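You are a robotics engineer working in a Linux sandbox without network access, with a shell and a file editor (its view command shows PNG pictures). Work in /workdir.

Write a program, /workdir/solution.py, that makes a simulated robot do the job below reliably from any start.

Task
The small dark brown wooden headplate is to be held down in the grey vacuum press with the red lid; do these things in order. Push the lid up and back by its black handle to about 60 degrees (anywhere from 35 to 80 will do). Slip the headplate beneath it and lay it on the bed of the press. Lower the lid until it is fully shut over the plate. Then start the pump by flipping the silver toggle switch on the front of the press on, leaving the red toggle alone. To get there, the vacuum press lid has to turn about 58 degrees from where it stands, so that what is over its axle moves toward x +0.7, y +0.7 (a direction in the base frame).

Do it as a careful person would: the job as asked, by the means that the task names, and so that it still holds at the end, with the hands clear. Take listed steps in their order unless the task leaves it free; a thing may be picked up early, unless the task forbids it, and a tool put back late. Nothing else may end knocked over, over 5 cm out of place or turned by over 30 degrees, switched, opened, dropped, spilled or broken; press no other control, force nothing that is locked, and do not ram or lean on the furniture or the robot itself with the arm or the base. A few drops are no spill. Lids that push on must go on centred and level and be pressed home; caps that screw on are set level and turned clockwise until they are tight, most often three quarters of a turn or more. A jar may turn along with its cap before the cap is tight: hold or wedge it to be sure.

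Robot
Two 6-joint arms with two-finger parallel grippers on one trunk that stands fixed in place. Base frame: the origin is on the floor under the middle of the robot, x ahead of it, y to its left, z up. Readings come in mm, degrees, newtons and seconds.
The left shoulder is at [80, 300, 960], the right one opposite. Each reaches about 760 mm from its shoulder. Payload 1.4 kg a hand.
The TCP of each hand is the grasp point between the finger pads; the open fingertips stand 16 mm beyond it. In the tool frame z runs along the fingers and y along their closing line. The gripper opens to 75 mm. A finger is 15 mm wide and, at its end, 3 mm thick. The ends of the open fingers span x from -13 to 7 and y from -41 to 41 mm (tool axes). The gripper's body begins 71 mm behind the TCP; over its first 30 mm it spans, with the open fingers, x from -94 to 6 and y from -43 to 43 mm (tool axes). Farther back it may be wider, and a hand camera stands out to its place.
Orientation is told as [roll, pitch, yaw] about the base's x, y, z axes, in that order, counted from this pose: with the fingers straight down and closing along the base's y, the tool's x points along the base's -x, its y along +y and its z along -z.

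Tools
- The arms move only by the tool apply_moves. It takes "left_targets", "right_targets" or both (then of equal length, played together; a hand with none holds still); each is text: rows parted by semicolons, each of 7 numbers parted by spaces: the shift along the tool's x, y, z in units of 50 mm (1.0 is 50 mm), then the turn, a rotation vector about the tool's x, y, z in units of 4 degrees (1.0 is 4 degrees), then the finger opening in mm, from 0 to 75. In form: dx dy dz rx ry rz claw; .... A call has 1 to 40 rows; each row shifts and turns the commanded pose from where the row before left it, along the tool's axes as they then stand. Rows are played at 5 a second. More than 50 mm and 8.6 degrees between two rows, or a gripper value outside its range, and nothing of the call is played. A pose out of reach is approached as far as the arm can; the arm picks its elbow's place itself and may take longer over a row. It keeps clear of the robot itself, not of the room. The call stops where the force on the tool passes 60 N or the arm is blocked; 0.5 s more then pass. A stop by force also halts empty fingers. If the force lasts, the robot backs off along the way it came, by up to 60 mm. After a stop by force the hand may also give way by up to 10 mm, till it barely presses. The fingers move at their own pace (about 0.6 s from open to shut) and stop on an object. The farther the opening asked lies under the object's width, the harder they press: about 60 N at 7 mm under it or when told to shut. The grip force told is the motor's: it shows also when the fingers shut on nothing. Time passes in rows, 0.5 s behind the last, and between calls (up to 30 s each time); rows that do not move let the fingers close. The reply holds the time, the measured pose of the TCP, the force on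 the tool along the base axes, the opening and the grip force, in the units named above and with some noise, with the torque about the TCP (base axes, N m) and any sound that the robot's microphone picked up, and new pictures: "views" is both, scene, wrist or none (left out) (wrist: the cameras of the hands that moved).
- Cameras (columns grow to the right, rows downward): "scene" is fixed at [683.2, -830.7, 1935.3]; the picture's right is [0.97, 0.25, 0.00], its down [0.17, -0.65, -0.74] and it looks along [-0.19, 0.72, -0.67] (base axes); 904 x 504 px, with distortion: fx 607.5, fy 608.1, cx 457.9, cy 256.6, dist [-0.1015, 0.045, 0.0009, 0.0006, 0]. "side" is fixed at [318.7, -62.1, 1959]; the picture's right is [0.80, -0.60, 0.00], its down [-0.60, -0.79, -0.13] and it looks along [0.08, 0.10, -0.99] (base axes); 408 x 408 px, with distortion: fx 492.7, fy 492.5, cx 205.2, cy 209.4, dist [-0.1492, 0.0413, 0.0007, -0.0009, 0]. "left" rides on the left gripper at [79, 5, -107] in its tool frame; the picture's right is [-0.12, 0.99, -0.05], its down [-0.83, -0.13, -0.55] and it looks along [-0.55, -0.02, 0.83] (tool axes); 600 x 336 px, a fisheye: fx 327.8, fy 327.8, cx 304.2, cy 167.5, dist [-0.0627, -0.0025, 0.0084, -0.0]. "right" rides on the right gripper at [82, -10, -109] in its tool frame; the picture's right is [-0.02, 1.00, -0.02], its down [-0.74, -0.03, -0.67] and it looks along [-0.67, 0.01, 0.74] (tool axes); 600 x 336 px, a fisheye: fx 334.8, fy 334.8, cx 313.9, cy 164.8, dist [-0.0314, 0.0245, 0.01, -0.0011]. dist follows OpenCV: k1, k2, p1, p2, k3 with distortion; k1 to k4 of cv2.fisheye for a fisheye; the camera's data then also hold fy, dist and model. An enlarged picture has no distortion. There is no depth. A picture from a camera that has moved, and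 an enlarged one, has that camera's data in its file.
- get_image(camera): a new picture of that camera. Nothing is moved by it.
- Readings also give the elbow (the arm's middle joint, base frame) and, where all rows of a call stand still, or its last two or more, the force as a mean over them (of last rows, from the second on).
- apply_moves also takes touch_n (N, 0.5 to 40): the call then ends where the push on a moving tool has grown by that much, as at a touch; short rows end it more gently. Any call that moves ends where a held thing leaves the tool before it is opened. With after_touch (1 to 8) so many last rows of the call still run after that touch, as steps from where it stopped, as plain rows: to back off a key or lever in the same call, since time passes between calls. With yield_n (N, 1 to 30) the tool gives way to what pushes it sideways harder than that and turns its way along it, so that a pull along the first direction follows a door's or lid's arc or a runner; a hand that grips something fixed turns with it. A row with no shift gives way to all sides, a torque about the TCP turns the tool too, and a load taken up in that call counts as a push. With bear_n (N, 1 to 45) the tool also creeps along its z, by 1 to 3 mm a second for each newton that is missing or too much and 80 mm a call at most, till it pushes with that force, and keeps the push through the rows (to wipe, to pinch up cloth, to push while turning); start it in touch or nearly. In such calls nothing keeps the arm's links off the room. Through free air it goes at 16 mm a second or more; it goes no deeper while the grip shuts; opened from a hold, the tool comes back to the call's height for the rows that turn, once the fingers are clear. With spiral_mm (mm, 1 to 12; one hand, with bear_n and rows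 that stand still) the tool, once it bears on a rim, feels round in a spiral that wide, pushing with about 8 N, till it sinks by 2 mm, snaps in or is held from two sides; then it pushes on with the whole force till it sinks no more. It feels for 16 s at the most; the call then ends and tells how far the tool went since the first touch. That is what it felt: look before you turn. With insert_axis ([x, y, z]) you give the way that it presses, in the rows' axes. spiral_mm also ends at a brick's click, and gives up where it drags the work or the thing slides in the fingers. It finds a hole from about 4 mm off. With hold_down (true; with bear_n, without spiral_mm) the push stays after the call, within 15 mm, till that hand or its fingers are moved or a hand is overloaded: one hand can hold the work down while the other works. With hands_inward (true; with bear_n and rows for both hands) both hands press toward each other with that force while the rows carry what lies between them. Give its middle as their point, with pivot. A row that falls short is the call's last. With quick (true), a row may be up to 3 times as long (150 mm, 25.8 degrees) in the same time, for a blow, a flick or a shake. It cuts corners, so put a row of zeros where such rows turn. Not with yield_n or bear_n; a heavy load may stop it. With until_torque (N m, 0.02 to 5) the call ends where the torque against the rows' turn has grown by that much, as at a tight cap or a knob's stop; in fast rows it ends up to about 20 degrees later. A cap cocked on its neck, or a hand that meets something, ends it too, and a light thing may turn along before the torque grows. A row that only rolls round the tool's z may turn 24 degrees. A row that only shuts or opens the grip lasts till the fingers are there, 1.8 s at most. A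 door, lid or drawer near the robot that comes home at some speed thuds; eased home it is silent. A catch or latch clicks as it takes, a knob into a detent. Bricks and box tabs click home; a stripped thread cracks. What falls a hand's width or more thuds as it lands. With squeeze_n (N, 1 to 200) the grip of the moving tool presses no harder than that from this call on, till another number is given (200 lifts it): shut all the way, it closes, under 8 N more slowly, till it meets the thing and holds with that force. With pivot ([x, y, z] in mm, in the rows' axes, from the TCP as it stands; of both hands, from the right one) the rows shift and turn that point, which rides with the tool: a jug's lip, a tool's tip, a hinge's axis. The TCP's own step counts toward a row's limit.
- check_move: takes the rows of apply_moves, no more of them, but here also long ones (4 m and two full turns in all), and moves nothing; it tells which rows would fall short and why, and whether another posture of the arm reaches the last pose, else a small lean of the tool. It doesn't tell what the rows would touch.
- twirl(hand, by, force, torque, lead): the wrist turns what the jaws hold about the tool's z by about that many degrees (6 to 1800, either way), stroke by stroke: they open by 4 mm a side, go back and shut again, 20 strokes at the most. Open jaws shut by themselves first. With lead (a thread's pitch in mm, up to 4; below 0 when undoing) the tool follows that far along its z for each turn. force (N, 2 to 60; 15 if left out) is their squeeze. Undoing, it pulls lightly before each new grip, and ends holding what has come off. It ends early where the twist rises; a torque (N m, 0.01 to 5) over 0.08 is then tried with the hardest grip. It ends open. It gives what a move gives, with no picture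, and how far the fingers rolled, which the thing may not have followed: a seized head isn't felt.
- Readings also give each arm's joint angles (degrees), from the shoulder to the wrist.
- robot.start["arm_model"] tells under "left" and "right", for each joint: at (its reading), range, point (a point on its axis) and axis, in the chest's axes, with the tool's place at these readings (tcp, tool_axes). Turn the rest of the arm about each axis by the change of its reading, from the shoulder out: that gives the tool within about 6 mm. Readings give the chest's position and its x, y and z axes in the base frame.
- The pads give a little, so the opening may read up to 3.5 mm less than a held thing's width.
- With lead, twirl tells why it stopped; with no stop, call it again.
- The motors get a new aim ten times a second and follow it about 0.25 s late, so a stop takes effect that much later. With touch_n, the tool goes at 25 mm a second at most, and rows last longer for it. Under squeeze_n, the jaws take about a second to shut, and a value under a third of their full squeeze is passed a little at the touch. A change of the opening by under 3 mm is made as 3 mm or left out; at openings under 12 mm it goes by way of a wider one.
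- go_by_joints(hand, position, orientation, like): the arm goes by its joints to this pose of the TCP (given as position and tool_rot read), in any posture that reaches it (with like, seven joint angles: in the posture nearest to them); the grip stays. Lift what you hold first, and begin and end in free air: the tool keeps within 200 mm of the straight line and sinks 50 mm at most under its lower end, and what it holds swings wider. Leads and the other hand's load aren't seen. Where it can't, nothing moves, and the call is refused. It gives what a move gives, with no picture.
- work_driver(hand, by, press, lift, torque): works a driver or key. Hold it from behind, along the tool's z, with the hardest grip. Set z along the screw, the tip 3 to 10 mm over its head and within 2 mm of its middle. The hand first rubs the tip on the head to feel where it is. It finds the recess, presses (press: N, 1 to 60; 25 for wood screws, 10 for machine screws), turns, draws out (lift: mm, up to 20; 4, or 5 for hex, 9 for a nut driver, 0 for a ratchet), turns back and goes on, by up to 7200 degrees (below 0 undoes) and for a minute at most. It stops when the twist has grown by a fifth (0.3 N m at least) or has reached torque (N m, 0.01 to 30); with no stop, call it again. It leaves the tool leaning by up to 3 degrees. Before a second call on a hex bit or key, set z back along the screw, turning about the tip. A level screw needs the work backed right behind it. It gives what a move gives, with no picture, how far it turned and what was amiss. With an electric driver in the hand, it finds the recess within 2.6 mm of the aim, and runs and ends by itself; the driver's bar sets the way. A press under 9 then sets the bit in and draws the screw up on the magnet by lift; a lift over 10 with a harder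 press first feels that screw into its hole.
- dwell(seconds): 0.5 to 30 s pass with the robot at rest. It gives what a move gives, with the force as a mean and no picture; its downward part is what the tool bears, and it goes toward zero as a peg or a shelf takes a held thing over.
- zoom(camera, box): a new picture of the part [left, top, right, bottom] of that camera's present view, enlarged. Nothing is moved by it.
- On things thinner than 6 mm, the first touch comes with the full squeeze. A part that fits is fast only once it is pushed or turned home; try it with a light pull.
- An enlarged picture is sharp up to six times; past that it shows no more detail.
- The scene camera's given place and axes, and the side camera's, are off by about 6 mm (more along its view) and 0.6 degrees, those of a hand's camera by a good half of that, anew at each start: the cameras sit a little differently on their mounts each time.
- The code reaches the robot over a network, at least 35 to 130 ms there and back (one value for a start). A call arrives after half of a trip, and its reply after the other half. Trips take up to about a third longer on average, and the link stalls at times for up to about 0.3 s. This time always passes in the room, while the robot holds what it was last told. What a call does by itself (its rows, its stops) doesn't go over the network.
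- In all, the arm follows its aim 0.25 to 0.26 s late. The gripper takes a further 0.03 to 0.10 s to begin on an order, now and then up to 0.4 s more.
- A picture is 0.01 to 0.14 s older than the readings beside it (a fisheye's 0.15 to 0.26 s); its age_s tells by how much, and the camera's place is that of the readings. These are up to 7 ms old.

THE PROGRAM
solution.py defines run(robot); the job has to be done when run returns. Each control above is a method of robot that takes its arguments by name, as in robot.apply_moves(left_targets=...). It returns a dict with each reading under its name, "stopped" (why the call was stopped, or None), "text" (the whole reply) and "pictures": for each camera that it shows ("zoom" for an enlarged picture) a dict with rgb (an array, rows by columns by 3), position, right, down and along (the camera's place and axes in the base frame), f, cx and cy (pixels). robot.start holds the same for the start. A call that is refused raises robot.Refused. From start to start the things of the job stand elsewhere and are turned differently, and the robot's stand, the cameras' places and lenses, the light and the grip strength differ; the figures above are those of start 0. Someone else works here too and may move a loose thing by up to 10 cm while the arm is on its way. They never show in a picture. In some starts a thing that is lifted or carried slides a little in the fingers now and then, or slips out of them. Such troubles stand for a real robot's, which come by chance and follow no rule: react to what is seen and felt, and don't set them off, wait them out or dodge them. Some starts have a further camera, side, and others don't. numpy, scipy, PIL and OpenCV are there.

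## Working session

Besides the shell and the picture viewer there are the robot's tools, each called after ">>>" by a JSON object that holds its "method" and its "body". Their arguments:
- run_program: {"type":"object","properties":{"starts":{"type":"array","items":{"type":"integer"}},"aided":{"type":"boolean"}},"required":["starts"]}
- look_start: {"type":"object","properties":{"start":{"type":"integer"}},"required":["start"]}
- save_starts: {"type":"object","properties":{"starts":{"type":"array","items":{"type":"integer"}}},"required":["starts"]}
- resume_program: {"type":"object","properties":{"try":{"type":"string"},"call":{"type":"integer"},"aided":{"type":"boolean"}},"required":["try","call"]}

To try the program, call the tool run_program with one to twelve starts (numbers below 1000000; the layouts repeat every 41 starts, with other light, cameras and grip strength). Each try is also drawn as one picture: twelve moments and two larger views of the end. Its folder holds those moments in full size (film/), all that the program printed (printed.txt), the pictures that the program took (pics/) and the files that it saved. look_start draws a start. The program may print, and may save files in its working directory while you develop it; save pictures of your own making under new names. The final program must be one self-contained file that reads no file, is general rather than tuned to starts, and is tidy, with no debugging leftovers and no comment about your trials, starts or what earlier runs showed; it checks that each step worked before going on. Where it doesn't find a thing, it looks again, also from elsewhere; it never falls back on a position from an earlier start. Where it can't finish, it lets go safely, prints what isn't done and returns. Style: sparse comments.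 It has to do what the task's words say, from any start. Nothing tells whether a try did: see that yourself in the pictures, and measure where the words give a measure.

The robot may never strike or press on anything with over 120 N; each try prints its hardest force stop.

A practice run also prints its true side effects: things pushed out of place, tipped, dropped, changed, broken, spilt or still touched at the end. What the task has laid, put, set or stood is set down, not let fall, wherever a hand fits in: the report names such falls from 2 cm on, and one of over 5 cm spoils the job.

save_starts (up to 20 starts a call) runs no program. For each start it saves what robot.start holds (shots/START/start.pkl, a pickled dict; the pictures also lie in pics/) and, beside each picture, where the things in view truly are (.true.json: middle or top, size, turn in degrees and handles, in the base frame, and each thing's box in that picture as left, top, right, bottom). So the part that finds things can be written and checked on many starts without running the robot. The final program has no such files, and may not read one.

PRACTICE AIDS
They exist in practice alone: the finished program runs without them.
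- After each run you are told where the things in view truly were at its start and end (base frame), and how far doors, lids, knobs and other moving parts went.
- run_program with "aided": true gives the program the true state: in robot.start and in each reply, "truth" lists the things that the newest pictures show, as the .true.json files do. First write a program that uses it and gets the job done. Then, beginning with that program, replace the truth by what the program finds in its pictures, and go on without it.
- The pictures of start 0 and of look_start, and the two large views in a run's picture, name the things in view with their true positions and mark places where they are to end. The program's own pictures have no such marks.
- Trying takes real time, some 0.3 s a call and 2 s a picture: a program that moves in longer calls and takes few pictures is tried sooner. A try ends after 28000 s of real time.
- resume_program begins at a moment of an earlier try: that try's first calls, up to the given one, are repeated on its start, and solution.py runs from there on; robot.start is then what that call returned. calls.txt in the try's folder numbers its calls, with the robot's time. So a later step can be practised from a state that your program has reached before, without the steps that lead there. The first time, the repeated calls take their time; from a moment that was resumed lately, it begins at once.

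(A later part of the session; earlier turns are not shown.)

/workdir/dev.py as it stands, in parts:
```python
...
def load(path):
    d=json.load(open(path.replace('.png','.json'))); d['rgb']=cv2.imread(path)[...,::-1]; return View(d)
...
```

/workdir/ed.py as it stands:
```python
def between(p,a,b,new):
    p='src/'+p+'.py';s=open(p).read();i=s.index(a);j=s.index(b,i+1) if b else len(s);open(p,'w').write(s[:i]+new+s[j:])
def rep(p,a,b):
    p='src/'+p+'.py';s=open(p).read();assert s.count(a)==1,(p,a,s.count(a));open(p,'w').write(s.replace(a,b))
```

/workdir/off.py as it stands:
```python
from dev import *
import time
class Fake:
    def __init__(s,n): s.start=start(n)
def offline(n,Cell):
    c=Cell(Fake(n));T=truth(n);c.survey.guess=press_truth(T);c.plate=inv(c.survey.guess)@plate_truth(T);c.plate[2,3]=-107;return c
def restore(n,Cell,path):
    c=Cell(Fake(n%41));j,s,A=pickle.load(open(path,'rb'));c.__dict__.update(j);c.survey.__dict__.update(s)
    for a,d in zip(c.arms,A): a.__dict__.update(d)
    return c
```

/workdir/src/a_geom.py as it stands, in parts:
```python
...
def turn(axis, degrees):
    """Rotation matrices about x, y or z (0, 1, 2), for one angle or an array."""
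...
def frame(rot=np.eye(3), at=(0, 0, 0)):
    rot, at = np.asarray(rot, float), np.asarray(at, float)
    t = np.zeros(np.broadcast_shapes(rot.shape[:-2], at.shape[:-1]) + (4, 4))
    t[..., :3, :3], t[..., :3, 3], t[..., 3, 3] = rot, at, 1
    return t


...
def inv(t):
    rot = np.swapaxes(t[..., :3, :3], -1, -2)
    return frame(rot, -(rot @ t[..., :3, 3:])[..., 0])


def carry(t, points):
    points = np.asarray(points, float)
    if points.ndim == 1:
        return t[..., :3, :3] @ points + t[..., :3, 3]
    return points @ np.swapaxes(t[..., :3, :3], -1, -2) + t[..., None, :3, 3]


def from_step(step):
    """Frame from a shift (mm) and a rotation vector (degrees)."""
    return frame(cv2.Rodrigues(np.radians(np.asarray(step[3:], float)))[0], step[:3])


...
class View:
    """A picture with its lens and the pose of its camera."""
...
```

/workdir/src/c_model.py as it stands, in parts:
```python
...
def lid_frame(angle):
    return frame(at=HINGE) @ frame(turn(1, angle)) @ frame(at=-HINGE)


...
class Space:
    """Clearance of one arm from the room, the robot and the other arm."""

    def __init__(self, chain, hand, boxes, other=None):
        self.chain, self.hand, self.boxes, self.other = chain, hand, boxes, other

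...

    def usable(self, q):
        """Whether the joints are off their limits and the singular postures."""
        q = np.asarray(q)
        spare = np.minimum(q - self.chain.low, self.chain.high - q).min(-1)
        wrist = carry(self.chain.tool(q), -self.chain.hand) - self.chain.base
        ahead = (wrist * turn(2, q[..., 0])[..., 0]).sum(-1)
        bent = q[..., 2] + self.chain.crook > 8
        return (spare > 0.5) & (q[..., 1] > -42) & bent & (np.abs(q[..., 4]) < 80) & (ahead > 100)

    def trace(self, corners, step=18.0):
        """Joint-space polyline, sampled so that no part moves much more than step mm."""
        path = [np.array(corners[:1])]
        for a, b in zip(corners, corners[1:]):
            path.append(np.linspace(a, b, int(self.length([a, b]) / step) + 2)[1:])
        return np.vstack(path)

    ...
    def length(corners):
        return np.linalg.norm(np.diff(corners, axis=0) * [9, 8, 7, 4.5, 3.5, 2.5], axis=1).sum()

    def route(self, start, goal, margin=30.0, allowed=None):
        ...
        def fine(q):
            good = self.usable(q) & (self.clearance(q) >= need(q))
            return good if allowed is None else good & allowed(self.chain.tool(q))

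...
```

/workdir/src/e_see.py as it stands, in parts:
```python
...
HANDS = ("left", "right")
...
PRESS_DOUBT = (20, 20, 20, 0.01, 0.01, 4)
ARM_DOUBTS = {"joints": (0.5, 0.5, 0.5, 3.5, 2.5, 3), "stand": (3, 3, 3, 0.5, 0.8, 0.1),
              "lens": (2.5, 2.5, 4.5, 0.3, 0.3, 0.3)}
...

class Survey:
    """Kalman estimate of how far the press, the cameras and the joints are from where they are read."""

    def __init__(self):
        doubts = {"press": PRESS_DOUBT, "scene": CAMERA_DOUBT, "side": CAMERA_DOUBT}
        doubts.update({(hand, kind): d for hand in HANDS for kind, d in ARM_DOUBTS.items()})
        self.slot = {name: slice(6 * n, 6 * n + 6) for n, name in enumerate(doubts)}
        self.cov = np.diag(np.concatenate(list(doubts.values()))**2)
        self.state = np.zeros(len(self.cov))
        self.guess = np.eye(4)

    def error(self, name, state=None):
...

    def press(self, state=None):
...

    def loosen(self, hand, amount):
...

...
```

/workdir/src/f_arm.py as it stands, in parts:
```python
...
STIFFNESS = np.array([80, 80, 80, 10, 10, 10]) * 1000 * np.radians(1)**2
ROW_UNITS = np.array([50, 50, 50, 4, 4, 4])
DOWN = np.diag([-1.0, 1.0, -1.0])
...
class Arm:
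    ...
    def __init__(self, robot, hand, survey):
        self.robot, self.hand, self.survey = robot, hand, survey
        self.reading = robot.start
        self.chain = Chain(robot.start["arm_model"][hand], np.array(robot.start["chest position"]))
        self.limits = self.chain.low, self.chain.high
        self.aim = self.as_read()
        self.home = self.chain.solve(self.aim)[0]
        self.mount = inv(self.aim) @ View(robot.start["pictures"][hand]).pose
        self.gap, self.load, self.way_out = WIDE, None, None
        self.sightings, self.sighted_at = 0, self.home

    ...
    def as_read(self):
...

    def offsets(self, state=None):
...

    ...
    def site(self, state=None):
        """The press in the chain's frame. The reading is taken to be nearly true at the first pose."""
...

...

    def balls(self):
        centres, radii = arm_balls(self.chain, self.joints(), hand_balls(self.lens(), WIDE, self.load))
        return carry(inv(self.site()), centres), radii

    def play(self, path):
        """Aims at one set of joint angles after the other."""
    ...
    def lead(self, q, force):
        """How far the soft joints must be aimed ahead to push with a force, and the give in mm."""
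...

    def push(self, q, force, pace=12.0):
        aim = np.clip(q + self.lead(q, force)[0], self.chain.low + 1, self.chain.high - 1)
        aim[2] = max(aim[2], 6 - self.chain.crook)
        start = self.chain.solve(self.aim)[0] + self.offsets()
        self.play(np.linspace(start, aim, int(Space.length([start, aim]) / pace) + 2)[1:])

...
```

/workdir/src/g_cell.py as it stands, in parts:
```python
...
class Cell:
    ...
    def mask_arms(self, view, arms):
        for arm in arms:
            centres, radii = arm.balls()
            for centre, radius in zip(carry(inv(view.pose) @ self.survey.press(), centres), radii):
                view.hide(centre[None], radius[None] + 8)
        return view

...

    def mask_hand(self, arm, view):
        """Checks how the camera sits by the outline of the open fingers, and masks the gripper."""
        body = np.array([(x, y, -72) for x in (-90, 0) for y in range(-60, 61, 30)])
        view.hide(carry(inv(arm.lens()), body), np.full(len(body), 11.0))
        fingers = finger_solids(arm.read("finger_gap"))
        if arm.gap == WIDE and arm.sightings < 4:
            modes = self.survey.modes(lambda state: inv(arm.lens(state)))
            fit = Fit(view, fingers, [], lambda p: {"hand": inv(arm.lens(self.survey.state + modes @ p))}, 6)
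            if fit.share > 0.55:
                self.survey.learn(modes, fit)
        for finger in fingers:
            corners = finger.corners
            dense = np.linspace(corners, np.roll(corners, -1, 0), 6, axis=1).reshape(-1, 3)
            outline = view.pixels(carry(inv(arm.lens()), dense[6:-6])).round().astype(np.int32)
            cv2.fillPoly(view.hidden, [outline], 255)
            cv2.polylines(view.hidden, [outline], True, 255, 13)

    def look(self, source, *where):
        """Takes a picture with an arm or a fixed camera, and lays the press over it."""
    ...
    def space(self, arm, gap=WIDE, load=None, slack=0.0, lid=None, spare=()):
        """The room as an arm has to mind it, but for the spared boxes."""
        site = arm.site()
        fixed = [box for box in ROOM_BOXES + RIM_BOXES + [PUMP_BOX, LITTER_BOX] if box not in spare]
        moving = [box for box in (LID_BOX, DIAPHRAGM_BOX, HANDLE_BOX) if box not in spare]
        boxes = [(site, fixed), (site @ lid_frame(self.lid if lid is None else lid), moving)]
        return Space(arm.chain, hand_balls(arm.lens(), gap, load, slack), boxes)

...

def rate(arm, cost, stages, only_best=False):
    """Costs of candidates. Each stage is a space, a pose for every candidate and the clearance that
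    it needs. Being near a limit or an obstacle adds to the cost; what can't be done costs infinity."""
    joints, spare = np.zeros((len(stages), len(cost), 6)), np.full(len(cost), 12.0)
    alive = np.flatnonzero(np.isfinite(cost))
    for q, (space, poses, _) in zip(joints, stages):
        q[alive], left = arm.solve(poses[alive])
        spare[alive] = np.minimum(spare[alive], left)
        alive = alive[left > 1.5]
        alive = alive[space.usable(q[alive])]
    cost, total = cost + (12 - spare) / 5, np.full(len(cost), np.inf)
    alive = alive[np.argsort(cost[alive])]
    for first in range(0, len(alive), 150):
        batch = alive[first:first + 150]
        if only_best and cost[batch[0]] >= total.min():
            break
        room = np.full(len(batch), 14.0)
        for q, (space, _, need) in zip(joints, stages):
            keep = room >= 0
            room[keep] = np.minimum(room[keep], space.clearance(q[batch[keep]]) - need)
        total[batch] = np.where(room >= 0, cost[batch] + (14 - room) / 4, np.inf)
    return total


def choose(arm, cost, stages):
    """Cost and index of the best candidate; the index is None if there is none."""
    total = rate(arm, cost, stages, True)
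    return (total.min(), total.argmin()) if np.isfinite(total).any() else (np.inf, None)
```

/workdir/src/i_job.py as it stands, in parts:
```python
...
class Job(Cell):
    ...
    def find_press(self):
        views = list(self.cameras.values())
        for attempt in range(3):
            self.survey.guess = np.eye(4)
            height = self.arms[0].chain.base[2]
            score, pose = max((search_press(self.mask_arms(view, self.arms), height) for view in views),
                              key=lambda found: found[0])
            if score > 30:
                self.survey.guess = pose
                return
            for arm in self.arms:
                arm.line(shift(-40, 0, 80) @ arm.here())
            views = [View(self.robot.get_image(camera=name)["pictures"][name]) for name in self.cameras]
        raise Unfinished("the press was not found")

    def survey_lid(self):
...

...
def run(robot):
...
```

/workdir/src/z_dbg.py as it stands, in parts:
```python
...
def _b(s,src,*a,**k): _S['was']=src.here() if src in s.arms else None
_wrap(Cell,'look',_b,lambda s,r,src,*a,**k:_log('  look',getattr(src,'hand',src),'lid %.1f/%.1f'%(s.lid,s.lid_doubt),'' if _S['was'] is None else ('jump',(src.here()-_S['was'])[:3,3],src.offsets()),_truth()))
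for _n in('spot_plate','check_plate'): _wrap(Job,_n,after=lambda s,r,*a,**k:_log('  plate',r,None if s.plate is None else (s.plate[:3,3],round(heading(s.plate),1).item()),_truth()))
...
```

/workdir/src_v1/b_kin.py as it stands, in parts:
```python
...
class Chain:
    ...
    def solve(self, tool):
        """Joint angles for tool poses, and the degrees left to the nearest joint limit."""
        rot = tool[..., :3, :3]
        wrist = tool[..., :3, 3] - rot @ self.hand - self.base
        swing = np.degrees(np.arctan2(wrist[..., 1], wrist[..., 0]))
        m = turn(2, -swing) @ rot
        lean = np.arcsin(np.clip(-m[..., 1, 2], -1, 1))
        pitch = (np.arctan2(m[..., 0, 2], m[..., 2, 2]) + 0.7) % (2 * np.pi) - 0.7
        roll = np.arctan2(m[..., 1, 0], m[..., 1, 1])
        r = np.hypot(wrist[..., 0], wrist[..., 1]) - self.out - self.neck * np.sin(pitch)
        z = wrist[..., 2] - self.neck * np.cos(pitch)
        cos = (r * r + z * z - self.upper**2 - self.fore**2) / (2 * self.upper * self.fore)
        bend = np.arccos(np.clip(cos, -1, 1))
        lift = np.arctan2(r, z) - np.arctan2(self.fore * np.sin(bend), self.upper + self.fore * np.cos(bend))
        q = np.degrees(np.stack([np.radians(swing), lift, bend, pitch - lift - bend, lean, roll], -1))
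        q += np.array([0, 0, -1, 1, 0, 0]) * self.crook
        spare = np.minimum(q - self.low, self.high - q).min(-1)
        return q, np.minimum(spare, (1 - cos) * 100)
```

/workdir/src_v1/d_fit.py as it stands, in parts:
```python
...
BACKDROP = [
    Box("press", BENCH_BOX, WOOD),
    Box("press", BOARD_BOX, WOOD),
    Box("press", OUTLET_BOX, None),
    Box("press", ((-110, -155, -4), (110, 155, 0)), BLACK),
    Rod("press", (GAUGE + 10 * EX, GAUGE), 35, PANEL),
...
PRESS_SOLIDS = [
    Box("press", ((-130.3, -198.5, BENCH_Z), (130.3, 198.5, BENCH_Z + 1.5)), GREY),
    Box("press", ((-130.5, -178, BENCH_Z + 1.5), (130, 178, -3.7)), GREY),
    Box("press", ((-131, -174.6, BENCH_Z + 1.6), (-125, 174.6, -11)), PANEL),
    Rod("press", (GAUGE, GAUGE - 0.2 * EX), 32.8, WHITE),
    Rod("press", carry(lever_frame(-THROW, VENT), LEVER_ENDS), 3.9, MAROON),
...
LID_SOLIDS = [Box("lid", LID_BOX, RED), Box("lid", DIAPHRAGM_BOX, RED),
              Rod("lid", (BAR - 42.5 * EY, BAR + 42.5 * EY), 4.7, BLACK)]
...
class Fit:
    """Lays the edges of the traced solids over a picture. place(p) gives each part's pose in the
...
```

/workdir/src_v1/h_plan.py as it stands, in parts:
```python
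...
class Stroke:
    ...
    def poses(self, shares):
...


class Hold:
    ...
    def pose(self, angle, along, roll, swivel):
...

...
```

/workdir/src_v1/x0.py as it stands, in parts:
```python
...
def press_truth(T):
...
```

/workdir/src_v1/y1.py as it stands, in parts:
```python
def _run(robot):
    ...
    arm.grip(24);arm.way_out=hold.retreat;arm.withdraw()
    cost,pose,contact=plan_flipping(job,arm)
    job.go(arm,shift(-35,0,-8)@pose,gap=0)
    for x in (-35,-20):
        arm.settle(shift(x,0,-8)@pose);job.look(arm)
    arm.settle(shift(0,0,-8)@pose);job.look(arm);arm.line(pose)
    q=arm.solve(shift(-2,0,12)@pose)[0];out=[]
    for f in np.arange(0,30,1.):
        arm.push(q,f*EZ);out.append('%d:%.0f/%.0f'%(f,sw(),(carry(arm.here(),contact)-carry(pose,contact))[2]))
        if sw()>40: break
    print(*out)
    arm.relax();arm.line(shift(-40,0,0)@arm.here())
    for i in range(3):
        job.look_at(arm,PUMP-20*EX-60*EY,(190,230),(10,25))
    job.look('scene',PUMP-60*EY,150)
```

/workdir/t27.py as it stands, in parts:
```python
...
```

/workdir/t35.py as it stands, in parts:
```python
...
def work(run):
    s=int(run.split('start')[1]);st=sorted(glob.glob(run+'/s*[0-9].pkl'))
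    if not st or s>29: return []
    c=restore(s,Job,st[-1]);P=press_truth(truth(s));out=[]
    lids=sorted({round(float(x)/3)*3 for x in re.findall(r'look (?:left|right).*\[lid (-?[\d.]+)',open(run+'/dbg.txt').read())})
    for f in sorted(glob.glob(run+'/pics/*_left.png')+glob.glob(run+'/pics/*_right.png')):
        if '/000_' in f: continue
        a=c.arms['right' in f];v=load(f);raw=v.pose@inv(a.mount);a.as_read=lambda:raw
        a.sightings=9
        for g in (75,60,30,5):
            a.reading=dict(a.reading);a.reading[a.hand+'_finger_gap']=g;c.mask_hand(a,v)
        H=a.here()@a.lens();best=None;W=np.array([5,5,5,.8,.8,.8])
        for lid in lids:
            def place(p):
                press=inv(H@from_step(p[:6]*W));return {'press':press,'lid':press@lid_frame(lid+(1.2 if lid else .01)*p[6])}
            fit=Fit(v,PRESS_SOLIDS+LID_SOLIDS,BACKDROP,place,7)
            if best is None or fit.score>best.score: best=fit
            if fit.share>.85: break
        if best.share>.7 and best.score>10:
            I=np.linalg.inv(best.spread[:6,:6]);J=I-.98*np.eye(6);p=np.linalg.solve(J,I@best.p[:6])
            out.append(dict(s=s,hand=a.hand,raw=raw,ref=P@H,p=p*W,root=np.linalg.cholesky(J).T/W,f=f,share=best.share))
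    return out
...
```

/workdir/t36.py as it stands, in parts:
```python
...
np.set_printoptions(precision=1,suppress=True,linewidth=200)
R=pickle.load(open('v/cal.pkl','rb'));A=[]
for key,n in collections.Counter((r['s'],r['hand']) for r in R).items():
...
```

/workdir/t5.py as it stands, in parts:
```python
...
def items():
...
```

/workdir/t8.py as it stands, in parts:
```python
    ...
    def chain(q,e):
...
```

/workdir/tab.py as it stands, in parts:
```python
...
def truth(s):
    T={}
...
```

```bash
cd /workdir && python t27.py 013 SHUT; python t27.py 012 SHUT; grep -B7 -A3 thud runs/013_start24/dbg.txt | grep -v "fit " | cut -c1-150;  grep -B12 -A3 thud runs/013_start4/dbg.txt | grep -v "fit " | cut -c1-170
```

```text
start17 SHUT 46:0.4/-1 45:-0.0/1 45:-0.0/3 45:-0.4/2 44:-0.7/2 44:-1.3/2 44:-2.2/2 44:-3.0/2 44:-4.0/2 44:-5.0/1 43:-5.2/0 41:-5.2/-3 37:-4.6/-2 34:-4.1/2 32:-4.2/4 30:-4.5/5 28:-4.8/6 26:-5.3/2 18:-5.5/-14 10:-3.8/-16 THUD -0:-2.2/-26 -0:-2.0/1 -0:0.0/0
start18 SHUT 56:0.7/-1 56:0.1/2 56:-0.6/2 55:-1.3/1 55:-1.5/3 54:-2.4/1 53:-2.3/-0 51:-2.1/1 48:-1.9/1 44:-1.9/-1 41:-1.5/-1 38:-1.0/1 34:-0.8/-0 32:-0.5/2 29:-0.5/3 26:-0.7/0 22:-0.5/-0 19:-0.2/-2 15:0.2/-1 10:0.5/-7 7:1.4/-2 5:1.7/-1 4:2.0/1 3:1.9/0 3:2.1/2 3:2.0/2 THUD -0:-2.0/-8 -0:0.0/1
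start22 SHUT 55:0.7/0 55:0.0/2 55:-0.6/2 55:-1.3/3 55:-2.1/3 54:-3.0/0 54:-3.0/3 53:-3.6/-1 51:-3.2/2 46:-3.4/-8 41:-2.0/-6 37:-1.0/-2 34:-0.5/1 31:-0.4/-0 28:-0.2/1 25:-0.1/2 22:-0.0/0 19:0.2/1 15:0.3/-1 12:0.6/-1 8:1.0/0 5:1.1/-4 3:1.6/-1 3:1.8/1 2:1.7/-1 THUD -0:-2.0/1 -0:0.0/1
start24 SHUT 47:0.6/1 47:0.1/2 47:-0.5/2 47:-0.7/3 46:-1.5/0 45:-1.3/1 41:-1.3/-2 38:-0.7/-1 34:-0.5/0 32:-0.3/1 28:-0.2/0 25:0.1/1 22:0.1/2 20:0.1/5 17:-0.2/2 14:-0.2/-0 11:0.1/2 7:0.0/-0 6:0.4/4 5:0.1/4 3:-0.2/-3 2:0.2/1 2:0.2/2 1:0.1/2 1:-0.1/1 -0:-2.0/0 -0:0.0/1
start28 SHUT 54:0.6/-0 54:0.0/2 53:-0.6/2 53:-1.3/2 53:-1.6/3 53:-2.4/2 52:-3.4/1 52:-3.4/1 50:-3.4/1 44:-3.5/-9 40:-1.8/-5 36:-0.9/-3 32:-0.3/-1 29:-0.0/-0 26:0.2/1 24:0.3/2 21:0.4/3 18:0.2/-0 14:0.5/-0 11:0.7/-0 8:1.0/0 6:1.2/2 4:1.1/-1 4:1.4/3 3:0.5/-0 2:0.6/0 THUD -0:0.4/14 -0:-0.4/2 -0:-1.1/-1 -0:-0.9/4 -0:-1.6/-2 -0:-1.3/1 -0:-1.4/-1 -0:-1.2/3 -0:-1.9/2 -0:-2.7/3 -0:-2.0/5 -0:0.0/1
start3 SHUT 57:0.5/2 57:0.1/3 57:-0.6/2 57:-1.3/1 57:-1.5/1 57:-1.5/2 57:-1.6/4 57:-2.5/2 56:-3.4/-1 55:-3.1/3 53:-3.4/1 50:-3.4/1 47:-3.3/0 42:-3.1/-2 38:-2.6/-3 34:-2.0/-3 31:-1.4/-0 26:-1.2/-3 24:-0.6/1 20:-0.6/-1 17:-0.3/-0 10:-0.2/-10 7:1.3/2 5:1.2/0 3:1.3/1 2:1.3/0 0:1.2/-4 -0:1.9/1 -0:-2.0/2 -0:0.0/1
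start4 SHUT THUD 0:0.1/-0 -0:-1.9/-1 -0:0.0/6
start1 SHUT 54:0.0/-0 53:0.6/2 53:0.0/2 53:-0.6/2 53:-1.4/1 53:-1.4/3 53:-2.4/2 53:-3.3/2 53:-3.4/2 52:-4.5/-1 50:-4.5/-1 45:-4.3/-1 40:-4.2/-3 33:-4.0/-9 26:-3.2/-13 18:-2.1/-13 12:-0.7/-7 8:-0.1/-3 4:0.3/-3 2:0.5/-2 1:0.7/-2 -0:-2.5/-5 -0:0.0/1
start12 SHUT 58:0.8/-1 58:0.1/2 58:-0.6/3 58:-1.3/2 57:-2.2/1 56:-2.3/1 54:-2.6/-1 50:-2.5/-1 46:-2.2/-1 41:-2.0/-3 37:-1.7/-2 32:-1.5/-3 26:-1.3/-6 20:-0.7/-7 14:-0.2/-6 8:0.4/-9 3:1.1/-5 1:1.6/-3 -0:-2.5/-7 -0:0.0/0
start2 SHUT 58:0.6/1 58:0.1/1 58:-0.0/4 57:-0.8/-3 54:-0.3/-2 49:0.2/-4 49:0.0/0 49:0.4/-0 49:0.1/2 48:-0.6/1 48:-0.8/3 48:-1.6/2 47:-2.5/-3 43:-2.2/-3 38:-1.8/-4 33:-1.4/-2 28:-1.2/-2 24:-0.9/-2 19:-0.7/-3 14:-0.5/-5 6:-0.3/-11 THUD -0:0.4/-14 -0:-2.5/-5 -0:0.0/1
start5 SHUT 58:0.4/1 58:0.1/2 57:-0.6/3 56:-1.4/-1 55:-1.3/1 51:-1.5/-1 46:-1.4/-2 42:-1.1/-1 37:-0.9/-3 33:-0.6/-1 28:-0.3/-1 24:-0.2/-2 20:0.2/-0 16:0.1/-1 12:0.3/2 9:0.2/4 5:-0.2/1 3:-0.3/-0 2:-0.1/0 2:-0.2/1 1:-0.4/-1 -0:-2.5/-4 -0:0.0/0
start7 SHUT 55:0.8/0 55:0.1/2 55:-0.6/2 55:-1.4/3 55:-2.2/2 54:-3.3/-2 52:-2.7/2 48:-3.2/1 44:-3.3/-1 40:-3.1/-1 35:-3.1/-2 30:-2.8/-5 23:-2.5/-9 14:-2.1/-21 -0:-0.9/-27 -0:1.6/18 -0:0.0/1
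137 264.4   look scene lid 36.1/0.4   [lid 36.0 sw -0 pl [-15.5  34.2   7. ] -1]
137 264.4  stroke right [ 36.1   8.    9.    0.  -90. ] [  0.   8.  29.   0. -90.] 8.9
138 270.1   grip (10.0,) 10.5
140 280.2   travel right [-85.3   7.8 200.5] [ 21.  40.  54.   6. -18. -92.]  [lid 36.0 sw -0 pl [-15.5  34.2   7. ] -1]
141 281.0   settle [-79.8   8.8 199.7] miss [ 0.1 -2.8 -0.1  0.5 -0.1 -0. ]
143 282.0   look right lid 36.2/0.4 ('jump', array([-1.3, -2.6,  0.7]), array([-0.3,  0.4,  0.5,  1.1, -0.7, -3.3]))  [lid 36.0 sw -0 pl [-15.5  34.2   7. ] -1]
145 284.0   settle [-67.8   8.8 198. ] miss [-0.  -2.2  0.1  0.4 -0.  -0.2]
147 285.1   look right lid 36.1/0.4 ('jump', array([0.1, 0.7, 0.2]), array([-0.3,  0.4,  0.5,  1.1, -0.8, -3.2]))  [lid 36.0 sw -0 pl [-15.5  34.2   7. ] -1]
149 286.9   settle [-60.5   8.8 196.7] miss [-0.2  0.8  0.5 -0.4  0.2 -0. ]
154 291.9    TEXT ['heard: thud']
156 293.5   settle [-67.9   8.8 197.9] miss [-0.6 -0.3 -0.   0.1 -0.1 -0. ]
```

```bash
cd /workdir && cp -r src src_v2 && grep -n "offsets\|site()\|site(" src/[a-i]_*.py src/z_dbg.py | cut -c1-150; for s in $(seq 0 29); do ls shots/$s/pics/*side.png >/dev/null 2>&1 || echo -n "$s "; done; python - <<'E'
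from off import *
from i_job import *
c=offline(0,Job);print(c.arms[0].limits,c.arms[0].home)
E
```

```text
src/d_fit.py:228:        offsets = np.arange(-reach - 2, reach + 2.1, 0.5)
src/d_fit.py:229:        at = pixels + offsets[:, None, None] * outline.normal
src/d_fit.py:234:        offsets = offsets[4:-4]
src/d_fit.py:236:        pick = (match * np.sqrt(sharp) * np.exp(-0.5 * (offsets[:, None] / reach)**2)).argmax(0)
src/d_fit.py:237:        near = np.abs(offsets[:, None] - offsets[pick]) <= 1.5
src/d_fit.py:239:        return offsets @ weight / weight.sum(0), match[pick, np.arange(len(pick))]
src/f_arm.py:38:    def offsets(self, state=None):
src/f_arm.py:42:        return self.chain.solve(self.as_read())[0] + self.offsets()
src/f_arm.py:47:    def site(self, state=None):
src/f_arm.py:49:        read, true = self.chain.tool([self.home, self.home + self.offsets(state)])[:, :3, 3]
src/f_arm.py:54:        return inv(self.site()) @ self.chain.tool(self.joints())
src/f_arm.py:57:        self.chain.low = self.limits[0] + np.maximum(self.offsets(), 0)
src/f_arm.py:58:        self.chain.high = self.limits[1] + np.minimum(self.offsets(), 0)
src/f_arm.py:59:        return self.chain.solve(self.site() @ poses)
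src/f_arm.py:63:        return carry(inv(self.site()), centres), radii
src/f_arm.py:68:        for pose in self.chain.tool(np.array(path) - self.offsets()):
src/f_arm.py:82:                return self.play(self.chain.solve(np.array(marks[done:] or marks[-1:]))[0] + self.offsets())
src/f_arm.py:126:        slope = (points[..., :6, :] - points[..., 6:, :]) @ self.site()[:3, :3] / 0.01
src/f_arm.py:133:        start = self.chain.solve(self.aim)[0] + self.offsets()
src/g_cell.py:42:        q = arm.joints() - arm.offsets()
src/g_cell.py:46:        return view, lambda state: inv(arm.chain.tool(q + arm.offsets(state)) @ arm.lens(state)) @ arm.site(state)
src/g_cell.py:121:        site = arm.site()
src/g_cell.py:131:        space.other = carry(arm.site(), centres), radii
src/g_cell.py:133:            space.boxes.append((arm.site() @ self.plate, [(-PLATE_HALF, PLATE_HALF)]))
src/i_job.py:133:            for arm in sorted(self.arms, key=lambda arm: np.linalg.norm(carry(arm.site(), point) - arm.chain.base)):
src/i_job.py:215:            plates = inv(arm.site()) @ tools @ arm.load
src/z_dbg.py:56:_wrap(Arm,'push',after=lambda s,r,q,f,*a:_log('    push',f,'at',s.here()[:3,3],'off',(s.here()-inv(s.site())@s.chain.tool(q))[:3,3],'F
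src/z_dbg.py:61:_wrap(Cell,'look',_b,lambda s,r,src,*a,**k:_log('  look',getattr(src,'hand',src),'lid %.1f/%.1f'%(s.lid,s.lid_doubt),'' if _S['was'] i
(array([-173.,  -88.,    2.,  -88.,  -88., -118.]), array([148., 118., 175.,  88.,  88., 118.])) [ 0.3 26.3 92.4 60.7 -0.4  0.4]
```

```bash
cd /workdir && python - <<'E'
from ed import *
import re
rep('b_kin','''        """Joint angles for tool poses, and the degrees left to the nearest joint limit."""''','''        """Joint angles for tool poses. For those out of reach the elbow comes out straight."""''')
between('b_kin','        q += np.array([0, 0, -1, 1, 0, 0]) * self.crook',None,'''        return q + np.array([0, 0, -1, 1, 0, 0]) * self.crook

    def spare(self, q):
        """Degrees left to the nearest joint limit, or a like measure for the straight elbow."""
        bend = np.maximum(q[..., 2] + self.crook, 0)
        return np.minimum(np.minimum(q - self.low, self.high - q).min(-1), bend**2 / 66)
''')
rep('c_model','''    def __init__(self, chain, hand, boxes, other=None):
        self.chain, self.hand, self.boxes, self.other = chain, hand, boxes, other''','''    def __init__(self, arm, hand, boxes):
        self.arm, self.chain, self.hand, self.boxes, self.other = arm, arm.chain, hand, boxes, None''')
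between('c_model','        q = np.asarray(q)\n        spare = np.minimum','    def trace','''        wrist = carry(self.chain.tool(q), -self.chain.hand) - self.chain.base
        ahead = (wrist * turn(2, q[..., 0])[..., 0]).sum(-1)
        return (self.arm.spare(q) > 0.5) & (q[..., 1] > -42) & (np.abs(q[..., 4]) < 80) & (ahead > 100)

''')
between('e_see','ARM_DOUBTS =','\n\nclass Survey','''ARM_DOUBTS = {"joints": (0.9, 0.7, 0.5, 3.5, 2.2, 3.2), "stand": (2.5, 2.5, 2.5, 0.35, 0.35, 0.3),
              "lens": (2.5, 3.2, 4.5, 0.3, 0.3, 0.3)}
ARM_DRIFTS = {"joints": (0.12, 0.12, 0.12, 0.3, 0.3, 0.3), "stand": (0.8, 0.8, 0.8, 0, 0, 0)}
''')
rep('f_arm','ROW_UNITS =','DROOP = np.array([0, 0.9, 0.4, 0, 0, 0])\nROW_UNITS =')
rep('f_arm','        self.limits = self.chain.low, self.chain.high\n','')
between('f_arm','    def offsets(self','    def balls','''    def offsets(self, read, state=None):
        """How far the joints are from their readings. Each has an error of its own; a shift of the whole arm
        cancels these at the first pose, but fades where it would take much turning, as with a straight elbow."""
        own = self.survey.error((self.hand, "joints"), state) + DROOP
        home, true = self.chain.tool([self.home, self.home + own])[:, :3, 3]
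        stand = self.survey.error((self.hand, "stand"), state) + np.r_[home - true, 0, -own[1] - 0.7 * own[2], -own[0]]
        tool = self.chain.tool(np.maximum(read, [-360, -360, 2 - self.chain.crook, -360, -360, -360]))
        nudged = frame(at=home) @ from_step(stand / 1e4) @ frame(at=-home) @ tool
        moved = 1e4 * (self.chain.solve(nudged) - self.chain.solve(tool))
        return own + moved / np.maximum(np.abs(moved).max(-1, keepdims=True) / 7.5, 1)

    def joints(self, as_read=None, state=None):
        read = self.chain.solve(self.as_read() if as_read is None else as_read)
        return read + self.offsets(read, state)

    def to_reading(self, q, rounds=6):
        read = q - self.offsets(q)
        for _ in range(rounds):
            read += 0.7 * (q - self.offsets(read) - read)
        return read

    def spare(self, q):
        return np.minimum(self.chain.spare(q), self.chain.spare(self.to_reading(q, 1)))

    def lens(self, state=None):
        return self.mount @ from_step(self.survey.error((self.hand, "lens"), state))

    def here(self):
        return inv(self.survey.press()) @ self.chain.tool(self.joints())

    def solve(self, poses):
        return self.chain.solve(self.survey.press() @ poses)

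''')
rep('f_arm','np.array(path) - self.offsets()','self.to_reading(np.array(path))')
rep('f_arm','self.play(self.chain.solve(np.array(marks[done:] or marks[-1:]))[0] + self.offsets())','self.play(self.joints(np.array(marks[done:] or marks[-1:])))')
between('f_arm','        aim = np.clip(q + self.lead','        self.play(np.linspace(start','''        read = np.clip(self.to_reading(q) + self.lead(q, force)[0], self.chain.low + 1, self.chain.high - 1)
        read[2] = max(read[2], 6 - self.chain.crook)
        start, aim = self.joints(self.aim), read + self.offsets(read)
''')
between('g_cell','        q = arm.joints() - arm.offsets()','    def mask_hand','''        self.survey.loosen(arm.hand, 0.1 + min(Space.length([arm.joints(), arm.sighted_at]) / 300, 1))
        as_read, arm.sighted_at = arm.as_read(), arm.joints()
        self.mask_hand(arm, view)

        def press_pose(state):
            return inv(arm.chain.tool(arm.joints(as_read, state)) @ arm.lens(state)) @ self.survey.press(state)

        return view, press_pose

''')
rep('g_cell','Space(arm.chain, hand','Space(arm, hand')
def strip(s):
    out='';i=0
    while True:
        m=re.search(r'(?<!linalg)\.solve\(',s[i:])
        if not m: return out+s[i:]
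        j=i+m.end();d=1
        while d: d+={'(':1,')':-1}.get(s[j],0);j+=1
        out+=s[i:j];i=j+3 if s[j:j+3]=='[0]' else j
for f in 'c_model f_arm g_cell h_plan i_job z_dbg'.split():
    p=f'src/{f}.py';s=strip(open(p).read())
    s=s.replace('self.site()','self.survey.press()').replace('arm.site()','self.survey.press()').replace('s.site()','s.survey.press()').replace('src.offsets()',"s.survey.error((src.hand,'joints'))")
    open(p,'w').write(s)
between('g_cell','        q[alive], left = arm.solve','    cost, total =','''        q[alive] = arm.solve(poses[alive])
        alive = alive[arm.chain.spare(q[alive]) > least]
        spare[alive] = np.minimum(spare[alive], arm.spare(q[alive]))
        alive = alive[(spare[alive] > least) & space.regular(q[alive])]
''')
rep('g_cell','def rate(arm, cost, stages, only_best=False):','def rate(arm, cost, stages, only_best=False, least=1.5):')
rep('g_cell','def choose(arm, cost, stages):','def choose(arm, cost, stages, least=1.5):')
rep('g_cell','rate(arm, cost, stages, True)','rate(arm, cost, stages, True, least)')
rep('c_model','''    def usable(self, q):
        """Whether the joints are off their limits and the singular postures."""''','''    def regular(self, q):
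        """Whether the arm is off its singular postures."""''')
rep('c_model','(self.arm.spare(q) > 0.5) & (q[..., 1]','(q[..., 1]')
rep('c_model','good = self.usable(q) &','good = self.regular(q) & (self.arm.spare(q) > 0.5) &')
E
grep -n "solve(" src/[a-i]_*.py | cut -c1-160; cat t20.py t18.py
```

```text
src/b_kin.py:46:    def solve(self, tool):
src/c_model.py:200:        return self.chain.solve(frame(rot, tool[:3, 3] + 5 * size * rng.normal(size=(count, 3))))
src/f_arm.py:26:        self.home = self.chain.solve(self.aim)
src/f_arm.py:46:        moved = 1e4 * (self.chain.solve(nudged) - self.chain.solve(tool))
src/f_arm.py:50:        read = self.chain.solve(self.as_read() if as_read is None else as_read)
src/f_arm.py:68:    def solve(self, poses):
src/f_arm.py:69:        return self.chain.solve(self.survey.press() @ poses)
src/f_arm.py:117:        self.follow(self.solve(np.array([between(here, pose, (k + 1) / parts) for k in range(parts)])))
src/f_arm.py:150:        path, points = self.solve(poses), carry(poses, contact)
src/g_cell.py:161:        self.travel(arm, arm.solve(pose))
src/g_cell.py:174:        cost = np.where(free, np.linalg.norm(arm.solve(poses) - arm.joints(), axis=1) / 80, np.inf)
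src/g_cell.py:202:        q[alive] = arm.solve(poses[alive])
src/h_plan.py:65:    give = arm.lead(arm.solve(poses), EZ)[1][:, 2]
src/i_job.py:54:            path = arm.solve(frame(at=np.multiply.outer(np.linspace(0.15, 1, 7), ways)) @ here)
src/i_job.py:189:        arm.push(arm.solve(pose), -6 * EZ)
src/i_job.py:219:            path = self.way(arm, arm.solve(pose), allowed)
src/i_job.py:240:        arm.push(arm.solve(shift(0, 0, -3) @ pose), -2 * EZ)
from off import *
from i_job import *
def best(c,a,ends,b):
    for e in ends:
        k=[k for k in (plan_stroke(c,arm,a,e,b) for arm in c.arms) if k]
        if k: return min(k,key=lambda k:k.cost)
for s in map(int,sys.argv[1:]):
    c=offline(s,Job);o=['%2d'%s];t=time.time()
    for b in (7,0):
      k=best(c,0,OPEN_ENDS,b);o+=['||']
      if k:
        o+=[k.arm.hand[0],k.last.astype(int)[:4],round(k.cost)]
        k=best(c,k.last[0],[0],b);o+=['|']+([k.arm.hand[0],k.first.astype(int)[1:4],round(k.cost)] if k else [])
    print(*o)
from off import *
from h_plan import *
LID={4:38,8:40,20:49,23:49,24:49,1:49}
for s in map(int,sys.argv[1:]):
    c=offline(s,Cell);o=[s];c.lid=LID.get(s,53)
    for i in range(4):
        t=time.time();m=plan_plate(c)
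        if m is None: o+=['NONE'];break
        o+=['|',round(m.cost,1),m.arm.hand[0],'slide' if m.sliding else 'lean %.0f'%np.degrees(np.arccos(-m.grip[2,2])),'t%.1f'%(time.time()-t)]
        if m.goal is None: o+=[(plan_laying(c,m.arm,m.grip)[1]@inv(m.grip))[:3,3].round()];break
        o+=[(m.goal-c.plate)[:2,3].round(),round(heading(inv(c.plate)@m.goal))];c.plate=m.goal
    print(*o,flush=True)
```

```bash
cd /workdir && cat > t37.py <<'E'
from off import *
from i_job import *
import e_see,re
from multiprocessing import Pool
def pic(f):
    d=json.load(open(f.replace('.png','.json')));d['rgb']=cv2.imread(f)[...,::-1];return d
def work(run):
    s=int(run.split('start')[1]);F=Fake(s);c=Job(F);c.find_press();Z=iter(sorted(glob.glob(run+'/pics/*zoom.png')))
    F.zoom=lambda **k:{'pictures':{'zoom':pic(next(Z))}}
    c.survey_lid();log=[l for l in open(run+'/dbg.txt') if re.search(r'  look (left|right)|  load ',l)]
    fs=[f for f in sorted(glob.glob(run+'/pics/*_left.png')+glob.glob(run+'/pics/*_right.png')) if '/000_' not in f];o=[]
    for f,l in zip(fs,log):
        if '  load ' in l:
            if len(fs)!=len(log): break
            continue
        a=c.arms['right' in f];p=pic(f);raw=View(p).pose@inv(a.mount);a.as_read=lambda raw=raw:raw;a.pause=lambda:0
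        F.get_image=lambda camera:{'pictures':{camera:p}}
        a.gap=75 if a.sightings<2 else 10;a.reading=dict(a.reading);a.reading[a.hand+'_finger_gap']=a.gap
        c.lid=float(re.search(r'\[lid (-?[\d.]+)',l).group(1));c.lid_doubt=.5
        was=a.here();n=a.sightings;c.look(a)
        old=np.linalg.norm(np.array(re.search(r"array\(\[(.*?)\]",l).group(1).split(','),float))
        if n>1: o.append((old,np.linalg.norm((a.here()-was)[:3,3])))
    o=np.array(o);return run[5:]+' '+' '.join('%.0f/%.0f'%tuple(x) for x in o),o
if len(sys.argv)>1: e_see.ARM_DRIFTS.update(eval(sys.argv[1]))
with Pool(2) as p: R=p.map(work,sorted(glob.glob('runs/01[23]_*')),1)
if len(sys.argv)==1:
  for r in R: print(r[0])
print(np.sqrt((np.vstack([r[1] for r in R])**2).mean(0)).round(2).tolist())
E
export OMP_NUM_THREADS=1; time python t37.py; python t37.py '{"joints":(.06,.06,.06,.2,.2,.2),"stand":(.5,.5,.5,0,0,0)}'
```

```text
012_start1 3/4 1/2 1/1 0/0 2/2 0/0 1/0 1/1 1/1 1/0 0/0 2/0 2/1 1/1 0/0 0/0 0/0 1/1 1/0 1/1 2/1 2/3 0/0 2/2
012_start12 5/4 1/1 2/2 6/6 0/1 2/5 0/2 2/3 3/2 3/2 0/0 1/3
012_start2 3/4 1/0 0/0 1/1 4/0 0/0
012_start3 4/6 0/0 2/0 3/0 0/0
012_start5 5/5 1/2 3/2 6/2 2/1 3/1 2/2 1/3 2/4 1/1 2/1
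012_start7 4/6 1/0 2/2 5/4 7/8 0/0 2/2 1/1 0/1 2/4 0/0 2/0
013_start17 2/2 1/1 2/4 3/4 1/3 3/10 2/0 4/10 1/1 5/3 1/0 4/3 3/1 0/0 0/0
013_start18 2/4 1/0 3/6 3/0 2/0
013_start22 3/4 0/1 1/0 3/1 0/0 0/0 0/0 3/0 2/0 0/0 3/2 0/0 2/1 3/3 1/0 1/3
013_start24 3/4 2/0 2/3 0/0 0/0 1/0 3/3 2/1 4/4 1/0 3/3 1/0 2/1 5/4 1/1 2/2
013_start28 5/4 1/0 1/0 2/2 0/0 0/0 3/3 3/3 2/2 1/1 0/0 1/0 2/2 2/2 3/2 0/1
013_start3 4/6 0/0 1/0 5/0 0/0 1/1 1/1 0/0 3/2 2/3 0/0 2/3
013_start4 2/2 0/0 5/4 0/0 2/0 2/0 0/0 3/3 1/0 1/0 2/3 1/1 4/7 2/3 3/4
013_start8 5/4 1/0 0/0 1/1 3/3 1/1 1/1 1/1 5/1 3/1 6/1 3/2 3/0 1/1 0/0 2/0 0/0 0/0 0/0 0/0
[2.3, 2.45]
[2.3, 2.49]
real	1m36.888s
user	3m7.395s
sys	0m1.742s
```

```bash
cd /workdir && python - <<'E'
s=open('t37.py').read()
s=s.replace("        if n>1: o.append","""        d=turn(2,-a.joints()[0])@c.survey.press()[:3,:3]@(a.here()-was)[:3,3]
        if n>1 and np.linalg.norm(d)>3.8 and len(sys.argv)==1: print(s,n,a.hand[0],a.chain.solve(raw).round(),d,'old %.0f'%old,a.offsets(a.chain.solve(raw))[:3],c.survey.error((a.hand,'joints'))[:4],c.survey.error((a.hand,'lens'))[:3])
        if n>1: o.append""").replace("  for r in R: print(r[0])","  pass")
open('t37.py','w').write(s)
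E
export OMP_NUM_THREADS=1; python t37.py | sort -n -k2
```

```text
12 2 r [-14. -10. 158. -62.   1.  85.] [ 3.   0.8 -2.7] old 5 [-0.7  5.3 -2.9] [-0.  -0.1 -0.2  3.4] [-1.4 -2.8 -7. ]
2 2 r [ 27.  -2. 160. -74.  25.  88.] [ 2.8  1.4 -2.2] old 3 [-1.1  4.2 -2.5] [ 0.1 -0.4 -0.3  3.7] [ 1.5 -2.5 -2.2]
22 2 r [ -2.  -2. 156. -69.  -9. -91.] [ 2.1  1.7 -2.7] old 3 [ 0.9  3.3 -1.9] [ 0.1  0.  -0.1  2.3] [ 1.   1.3 -6.4]
28 2 r [ -5.   7. 150. -70.  -9. -89.] [ 3.5  0.6 -2.2] old 5 [ 0.2  0.9 -0.7] [-0.   0.  -0.1  0.7] [-2.7 -1.5 -0.2]
7 2 r [ 18.  14. 143. -71.  13.  87.] [ 4.8  1.4 -2.8] old 4 [0.4 0.2 0.2] [-0.1  0.1 -0.3 -0.3] [-1.3 -2.8 -1.5]
[2.3, 2.45]
18 4 r [ -5.  30.  38.  50.  -9. -94.] [ 1.   4.1 -3.6] old 3 [ 1.   1.9 -2.4] [-0.1 -0.  -0.6  2.3] [ 3.9 -4.5  5.5]
12 5 r [25. 37. 72. 29. 15. 13.] [ 0.7  4.  -5.1] old 6 [-0.5  3.4 -3.8] [-0.   1.5 -0.9  3.7] [-1.2 -2.5 -6.3]
7 6 r [47. 53. 57. 13.  9.  6.] [-1.1  8.  -0.9] old 7 [1.  0.1 1.4] [-0.1  0.1 -1.6 -0.2] [-1.5 -3.1 -0.8]
12 7 r [ -8.  18.  53.  39. -13. -96.] [ 0.2 -4.6  0.5] old 2 [-1.4  3.  -2.8] [-0.   1.3 -1.   3.4] [-1.2 -2.5 -7. ]
```

```bash
cd /workdir && cat > t38.py <<'E'
from off import *
from i_job import *
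import e_see,re
from multiprocessing import Pool
def pic(f):
    d=json.load(open(f.replace('.png','.json')));d['rgb']=cv2.imread(f)[...,::-1];return d
def work(run):
    s=int(run.split('start')[1]);F=Fake(s);c=Job(F);P=c.survey.guess=press_truth(truth(s));c.survey.cov[:6,:6]*=.01
    log=[l for l in open(run+'/dbg.txt') if re.search(r'  look (left|right)',l)]
    lids=sorted({round(float(re.search(r'\[lid (-?[\d.]+)',l).group(1))/2)*2 for l in log})
    fs=[f for f in sorted(glob.glob(run+'/pics/*_left.png')+glob.glob(run+'/pics/*_right.png')) if '/000_' not in f];out=[]
    for f in fs:
        a=c.arms['right' in f];p=pic(f);raw=View(p).pose@inv(a.mount);a.as_read=lambda raw=raw:raw;a.pause=lambda:0
        F.get_image=lambda camera:{'pictures':{camera:p}}
        a.gap=75 if a.sightings<2 else 10;a.reading=dict(a.reading);a.reading[a.hand+'_finger_gap']=a.gap
        c.lid_doubt=3
        v,_=c.look(a);H=a.here()@a.lens();best=None;W=np.array([5,5,5,.8,.8,.8])
        for lid in sorted(lids,key=lambda l:abs(l-c.lid))[:1]:
            def place(p):
                press=inv(H@from_step(p[:6]*W));return {'press':press,'lid':press@lid_frame(lid+(1. if lid else .01)*p[6])}
            best=Fit(v,PRESS_SOLIDS+LID_SOLIDS,BACKDROP,place,7)
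        if best.share>.75 and best.score>10:
            I=np.linalg.inv(best.spread[:6,:6]);J=I-.98*np.eye(6);p=np.linalg.solve(J,I@best.p[:6])
            J=np.linalg.inv(np.linalg.inv(J)+np.diag([.5,.5,.5,.1,.1,.1]/W)**2)
            out.append(dict(s=s,hand=a.hand,raw=raw,ref=P@H,p=p*W,root=np.linalg.cholesky(J).T/W,f=f,share=best.share,lens=c.survey.error((a.hand,'lens')).copy()))
    return out
with Pool(2) as p: R=sum(p.map(work,sorted(glob.glob('runs/01[1237]_*')+glob.glob('runs/010_start27')+glob.glob('runs/010_start10')),1),[])
pickle.dump(R,open('v/cal.pkl','wb'));print(collections.Counter((r['s'],r['hand'][0]) for r in R))
E
export OMP_NUM_THREADS=1; time python t38.py
cat > t39.py <<'E'
from off import *
from i_job import *
np.set_printoptions(precision=2,suppress=True,linewidth=200)
R=pickle.load(open('v/cal.pkl','rb'));A=[]
for key,n in collections.Counter((r['s'],r['hand']) for r in R).items():
    if n<8: continue
    D=[r for r in R if (r['s'],r['hand'])==key];a=offline(key[0],Job).arms[HANDS.index(key[1])]
    A.append((key,a,a.chain.solve(np.array([r['raw'] for r in D])),inv(np.array([r['ref'] for r in D])),np.array([r['p'] for r in D]),np.array([r['root'] for r in D]),D[1]['lens']))
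def steps(T): return np.c_[T[:,:3,3],Rotation.from_matrix(T[:,:3,:3]).as_rotvec(degrees=True)]
def feats(ch,q):
    p=np.radians(np.cumsum(q[:,1:4],1)+[0,ch.crook,0]);l=np.radians(q[:,4]);h=np.sin(p[:,2])*(.4+.6*np.cos(l))
    t3=(np.sin(p[:,1])*4+h)/5;t2=(np.sin(p[:,0])*7+5*t3)/12
    return np.c_[0*h,t2,t3,h,np.cos(p[:,2])*np.sin(l),0*h]
def model(a,q,p,G):
    ch=a.chain;g=np.r_[0,G[1:5],0];c0=p[:6]+np.r_[0,G[5:8],0,0];c=c0+(feats(ch,q)-feats(ch,a.home[None]))*g+(q-a.home)/100*G[13:19]
    read,true=ch.tool([a.home,a.home+c0])[:,:3,3]
    k=1e-3;E=frame(at=read)@from_step(k*(p[6:12]+np.r_[read-true+[G[8],0,G[9]],0,G[10]-p[1]*G[11]-G[12]*p[2],-c0[0]]))@frame(at=-read)
    d=(ch.solve(E@ch.tool(q))-q)/k
    d*=np.minimum(1,G[0]/(np.abs(d).max(1,keepdims=True)+1e-9))
    return frame(at=p[18:21])@ch.tool(q+c+d)@a.mount@from_step(p[12:18])
SD=np.array([.9,.8,.7,3.5,2.2,3.5,3,3,3,.5,.5,.5,1,1,1.5,.3,.3,.3,.3,.3,.3])
def res(item,p,G):
    key,a,q,ref,pm,root,lens=item;r=(root@(steps(ref@model(a,q,p,G))-pm)[...,None])[...,0]
    r=r/(1+(r*r).mean(1,keepdims=True)/6)**.25
    return np.r_[r.ravel(),(p-np.r_[np.zeros(12),lens,0,0,0])/SD]
def fit(free,show=False):
    G=np.r_[7.5,0,0,0,0,.9,.4,0,0,0,-1.18,1,.7,np.zeros(6)];X=np.zeros((len(A),21));free=list(free)
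    for it in range(9):
        H=np.eye(len(free))*.3;b=np.zeros(len(free));S=[];tot=0
        for item,p in zip(A,X):
            r=res(item,p,G);tot+=r@r
            J=np.array([res(item,p+1e-3*e,G)-r for e in np.eye(21)]).T/1e-3;K=np.array([res(item,p,G+1e-3*e)-r for e in np.eye(len(G))[free]]).T/1e-3
            Ji=np.linalg.pinv(J);Kp=K-J@(Ji@K);H+=Kp.T@Kp;b+=Kp.T@r;S.append((Ji,K,r))
        dg=-np.linalg.solve(H,b)*(it>2);G[free]+=dg
        for p,(Ji,K,r) in zip(X,S): p-=Ji@(r+K@dg)
    print(round(tot),dict(zip(free,G[free].round(2).tolist())))
    if show: print('mean',X.mean(0)[:15],'\nsd',X.std(0)[:15])
print(len(A),sum(len(a[2]) for a in A)*6)
fit([0],1);fit([0,5,6,8,9,10]);fit([0,5,6,8,9,10,11,12]);fit([0,1,2,3,4,5,6,8,9,10],1);fit([0,5,6,8,9,10]+list(range(13,19)));fit(range(19))
E
time python t39.py
```

```text
Counter({(8, 'l'): 31, (25, 'r'): 25, (1, 'l'): 21, (12, 'r'): 15, (3, 'l'): 15, (24, 'l'): 15, (17, 'r'): 14, (2, 'r'): 13, (5, 'l'): 12, (28, 'r'): 10, (0, 'l'): 9, (7, 'r'): 9, (22, 'r'): 9, (4, 'r'): 9, (18, 'r'): 8, (27, 'r'): 5, (10, 'r'): 3, (2, 'l'): 2, (18, 'l'): 2, (22, 'l'): 2, (4, 'l'): 1})
15 1290
10578 {0: 6.13}
mean [ 0.04 -0.23 -0.14  1.39  0.23  0.14 -2.06 -0.07  0.09  0.09  0.1   0.16  0.08 -0.82 -0.56] 
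sd [0.63 0.52 0.71 3.29 1.42 3.53 1.44 2.45 1.29 0.22 0.55 0.53 2.08 2.95 4.54]
10384 {0: 5.5, 5: 0.45, 6: 0.19, 8: -2.13, 9: 0.05, 10: -0.58}
10453 {0: 1.2, 5: 0.23, 6: 0.3, 8: -0.01, 9: 3.43, 10: -0.83, 11: 2.68, 12: 0.35}
10622 {0: 7.54, 1: 0.87, 2: 0.17, 3: 0.2, 4: 0.35, 5: 0.05, 6: 0.8, 8: -1.61, 9: 0.28, 10: -0.79}
mean [ 0.06  0.    0.    1.33  0.19  0.07  0.01 -0.01 -0.05  0.09 -0.    0.14 -0.06 -0.79 -0.53] 
sd [0.55 0.7  0.55 3.18 1.42 3.58 1.45 2.19 1.31 0.25 0.3  0.53 2.02 2.94 4.37]
10354 {0: 6.44, 5: 0.04, 6: 0.87, 8: -2.29, 9: 0.27, 10: -0.74, 13: 0.31, 14: 0.83, 15: -0.09, 16: -0.1, 17: 0.03, 18: -0.27}
11993 {0: 1.52, 1: -4.32, 2: 1.61, 3: 1.19, 4: 0.16, 5: 0.11, 6: 0.24, 7: 0.43, 8: 0.81, 9: 1.27, 10: -0.2, 11: 1.3, 12: 2.97, 13: -0.37, 14: 4.67, 15: 0.23, 16: 0.44, 17: 0.05, 18: -0.21}
real	3m29.931s
user	6m25.641s
sys	0m2.424s

real	0m13.058s
user	0m12.846s
sys	0m0.114s
```

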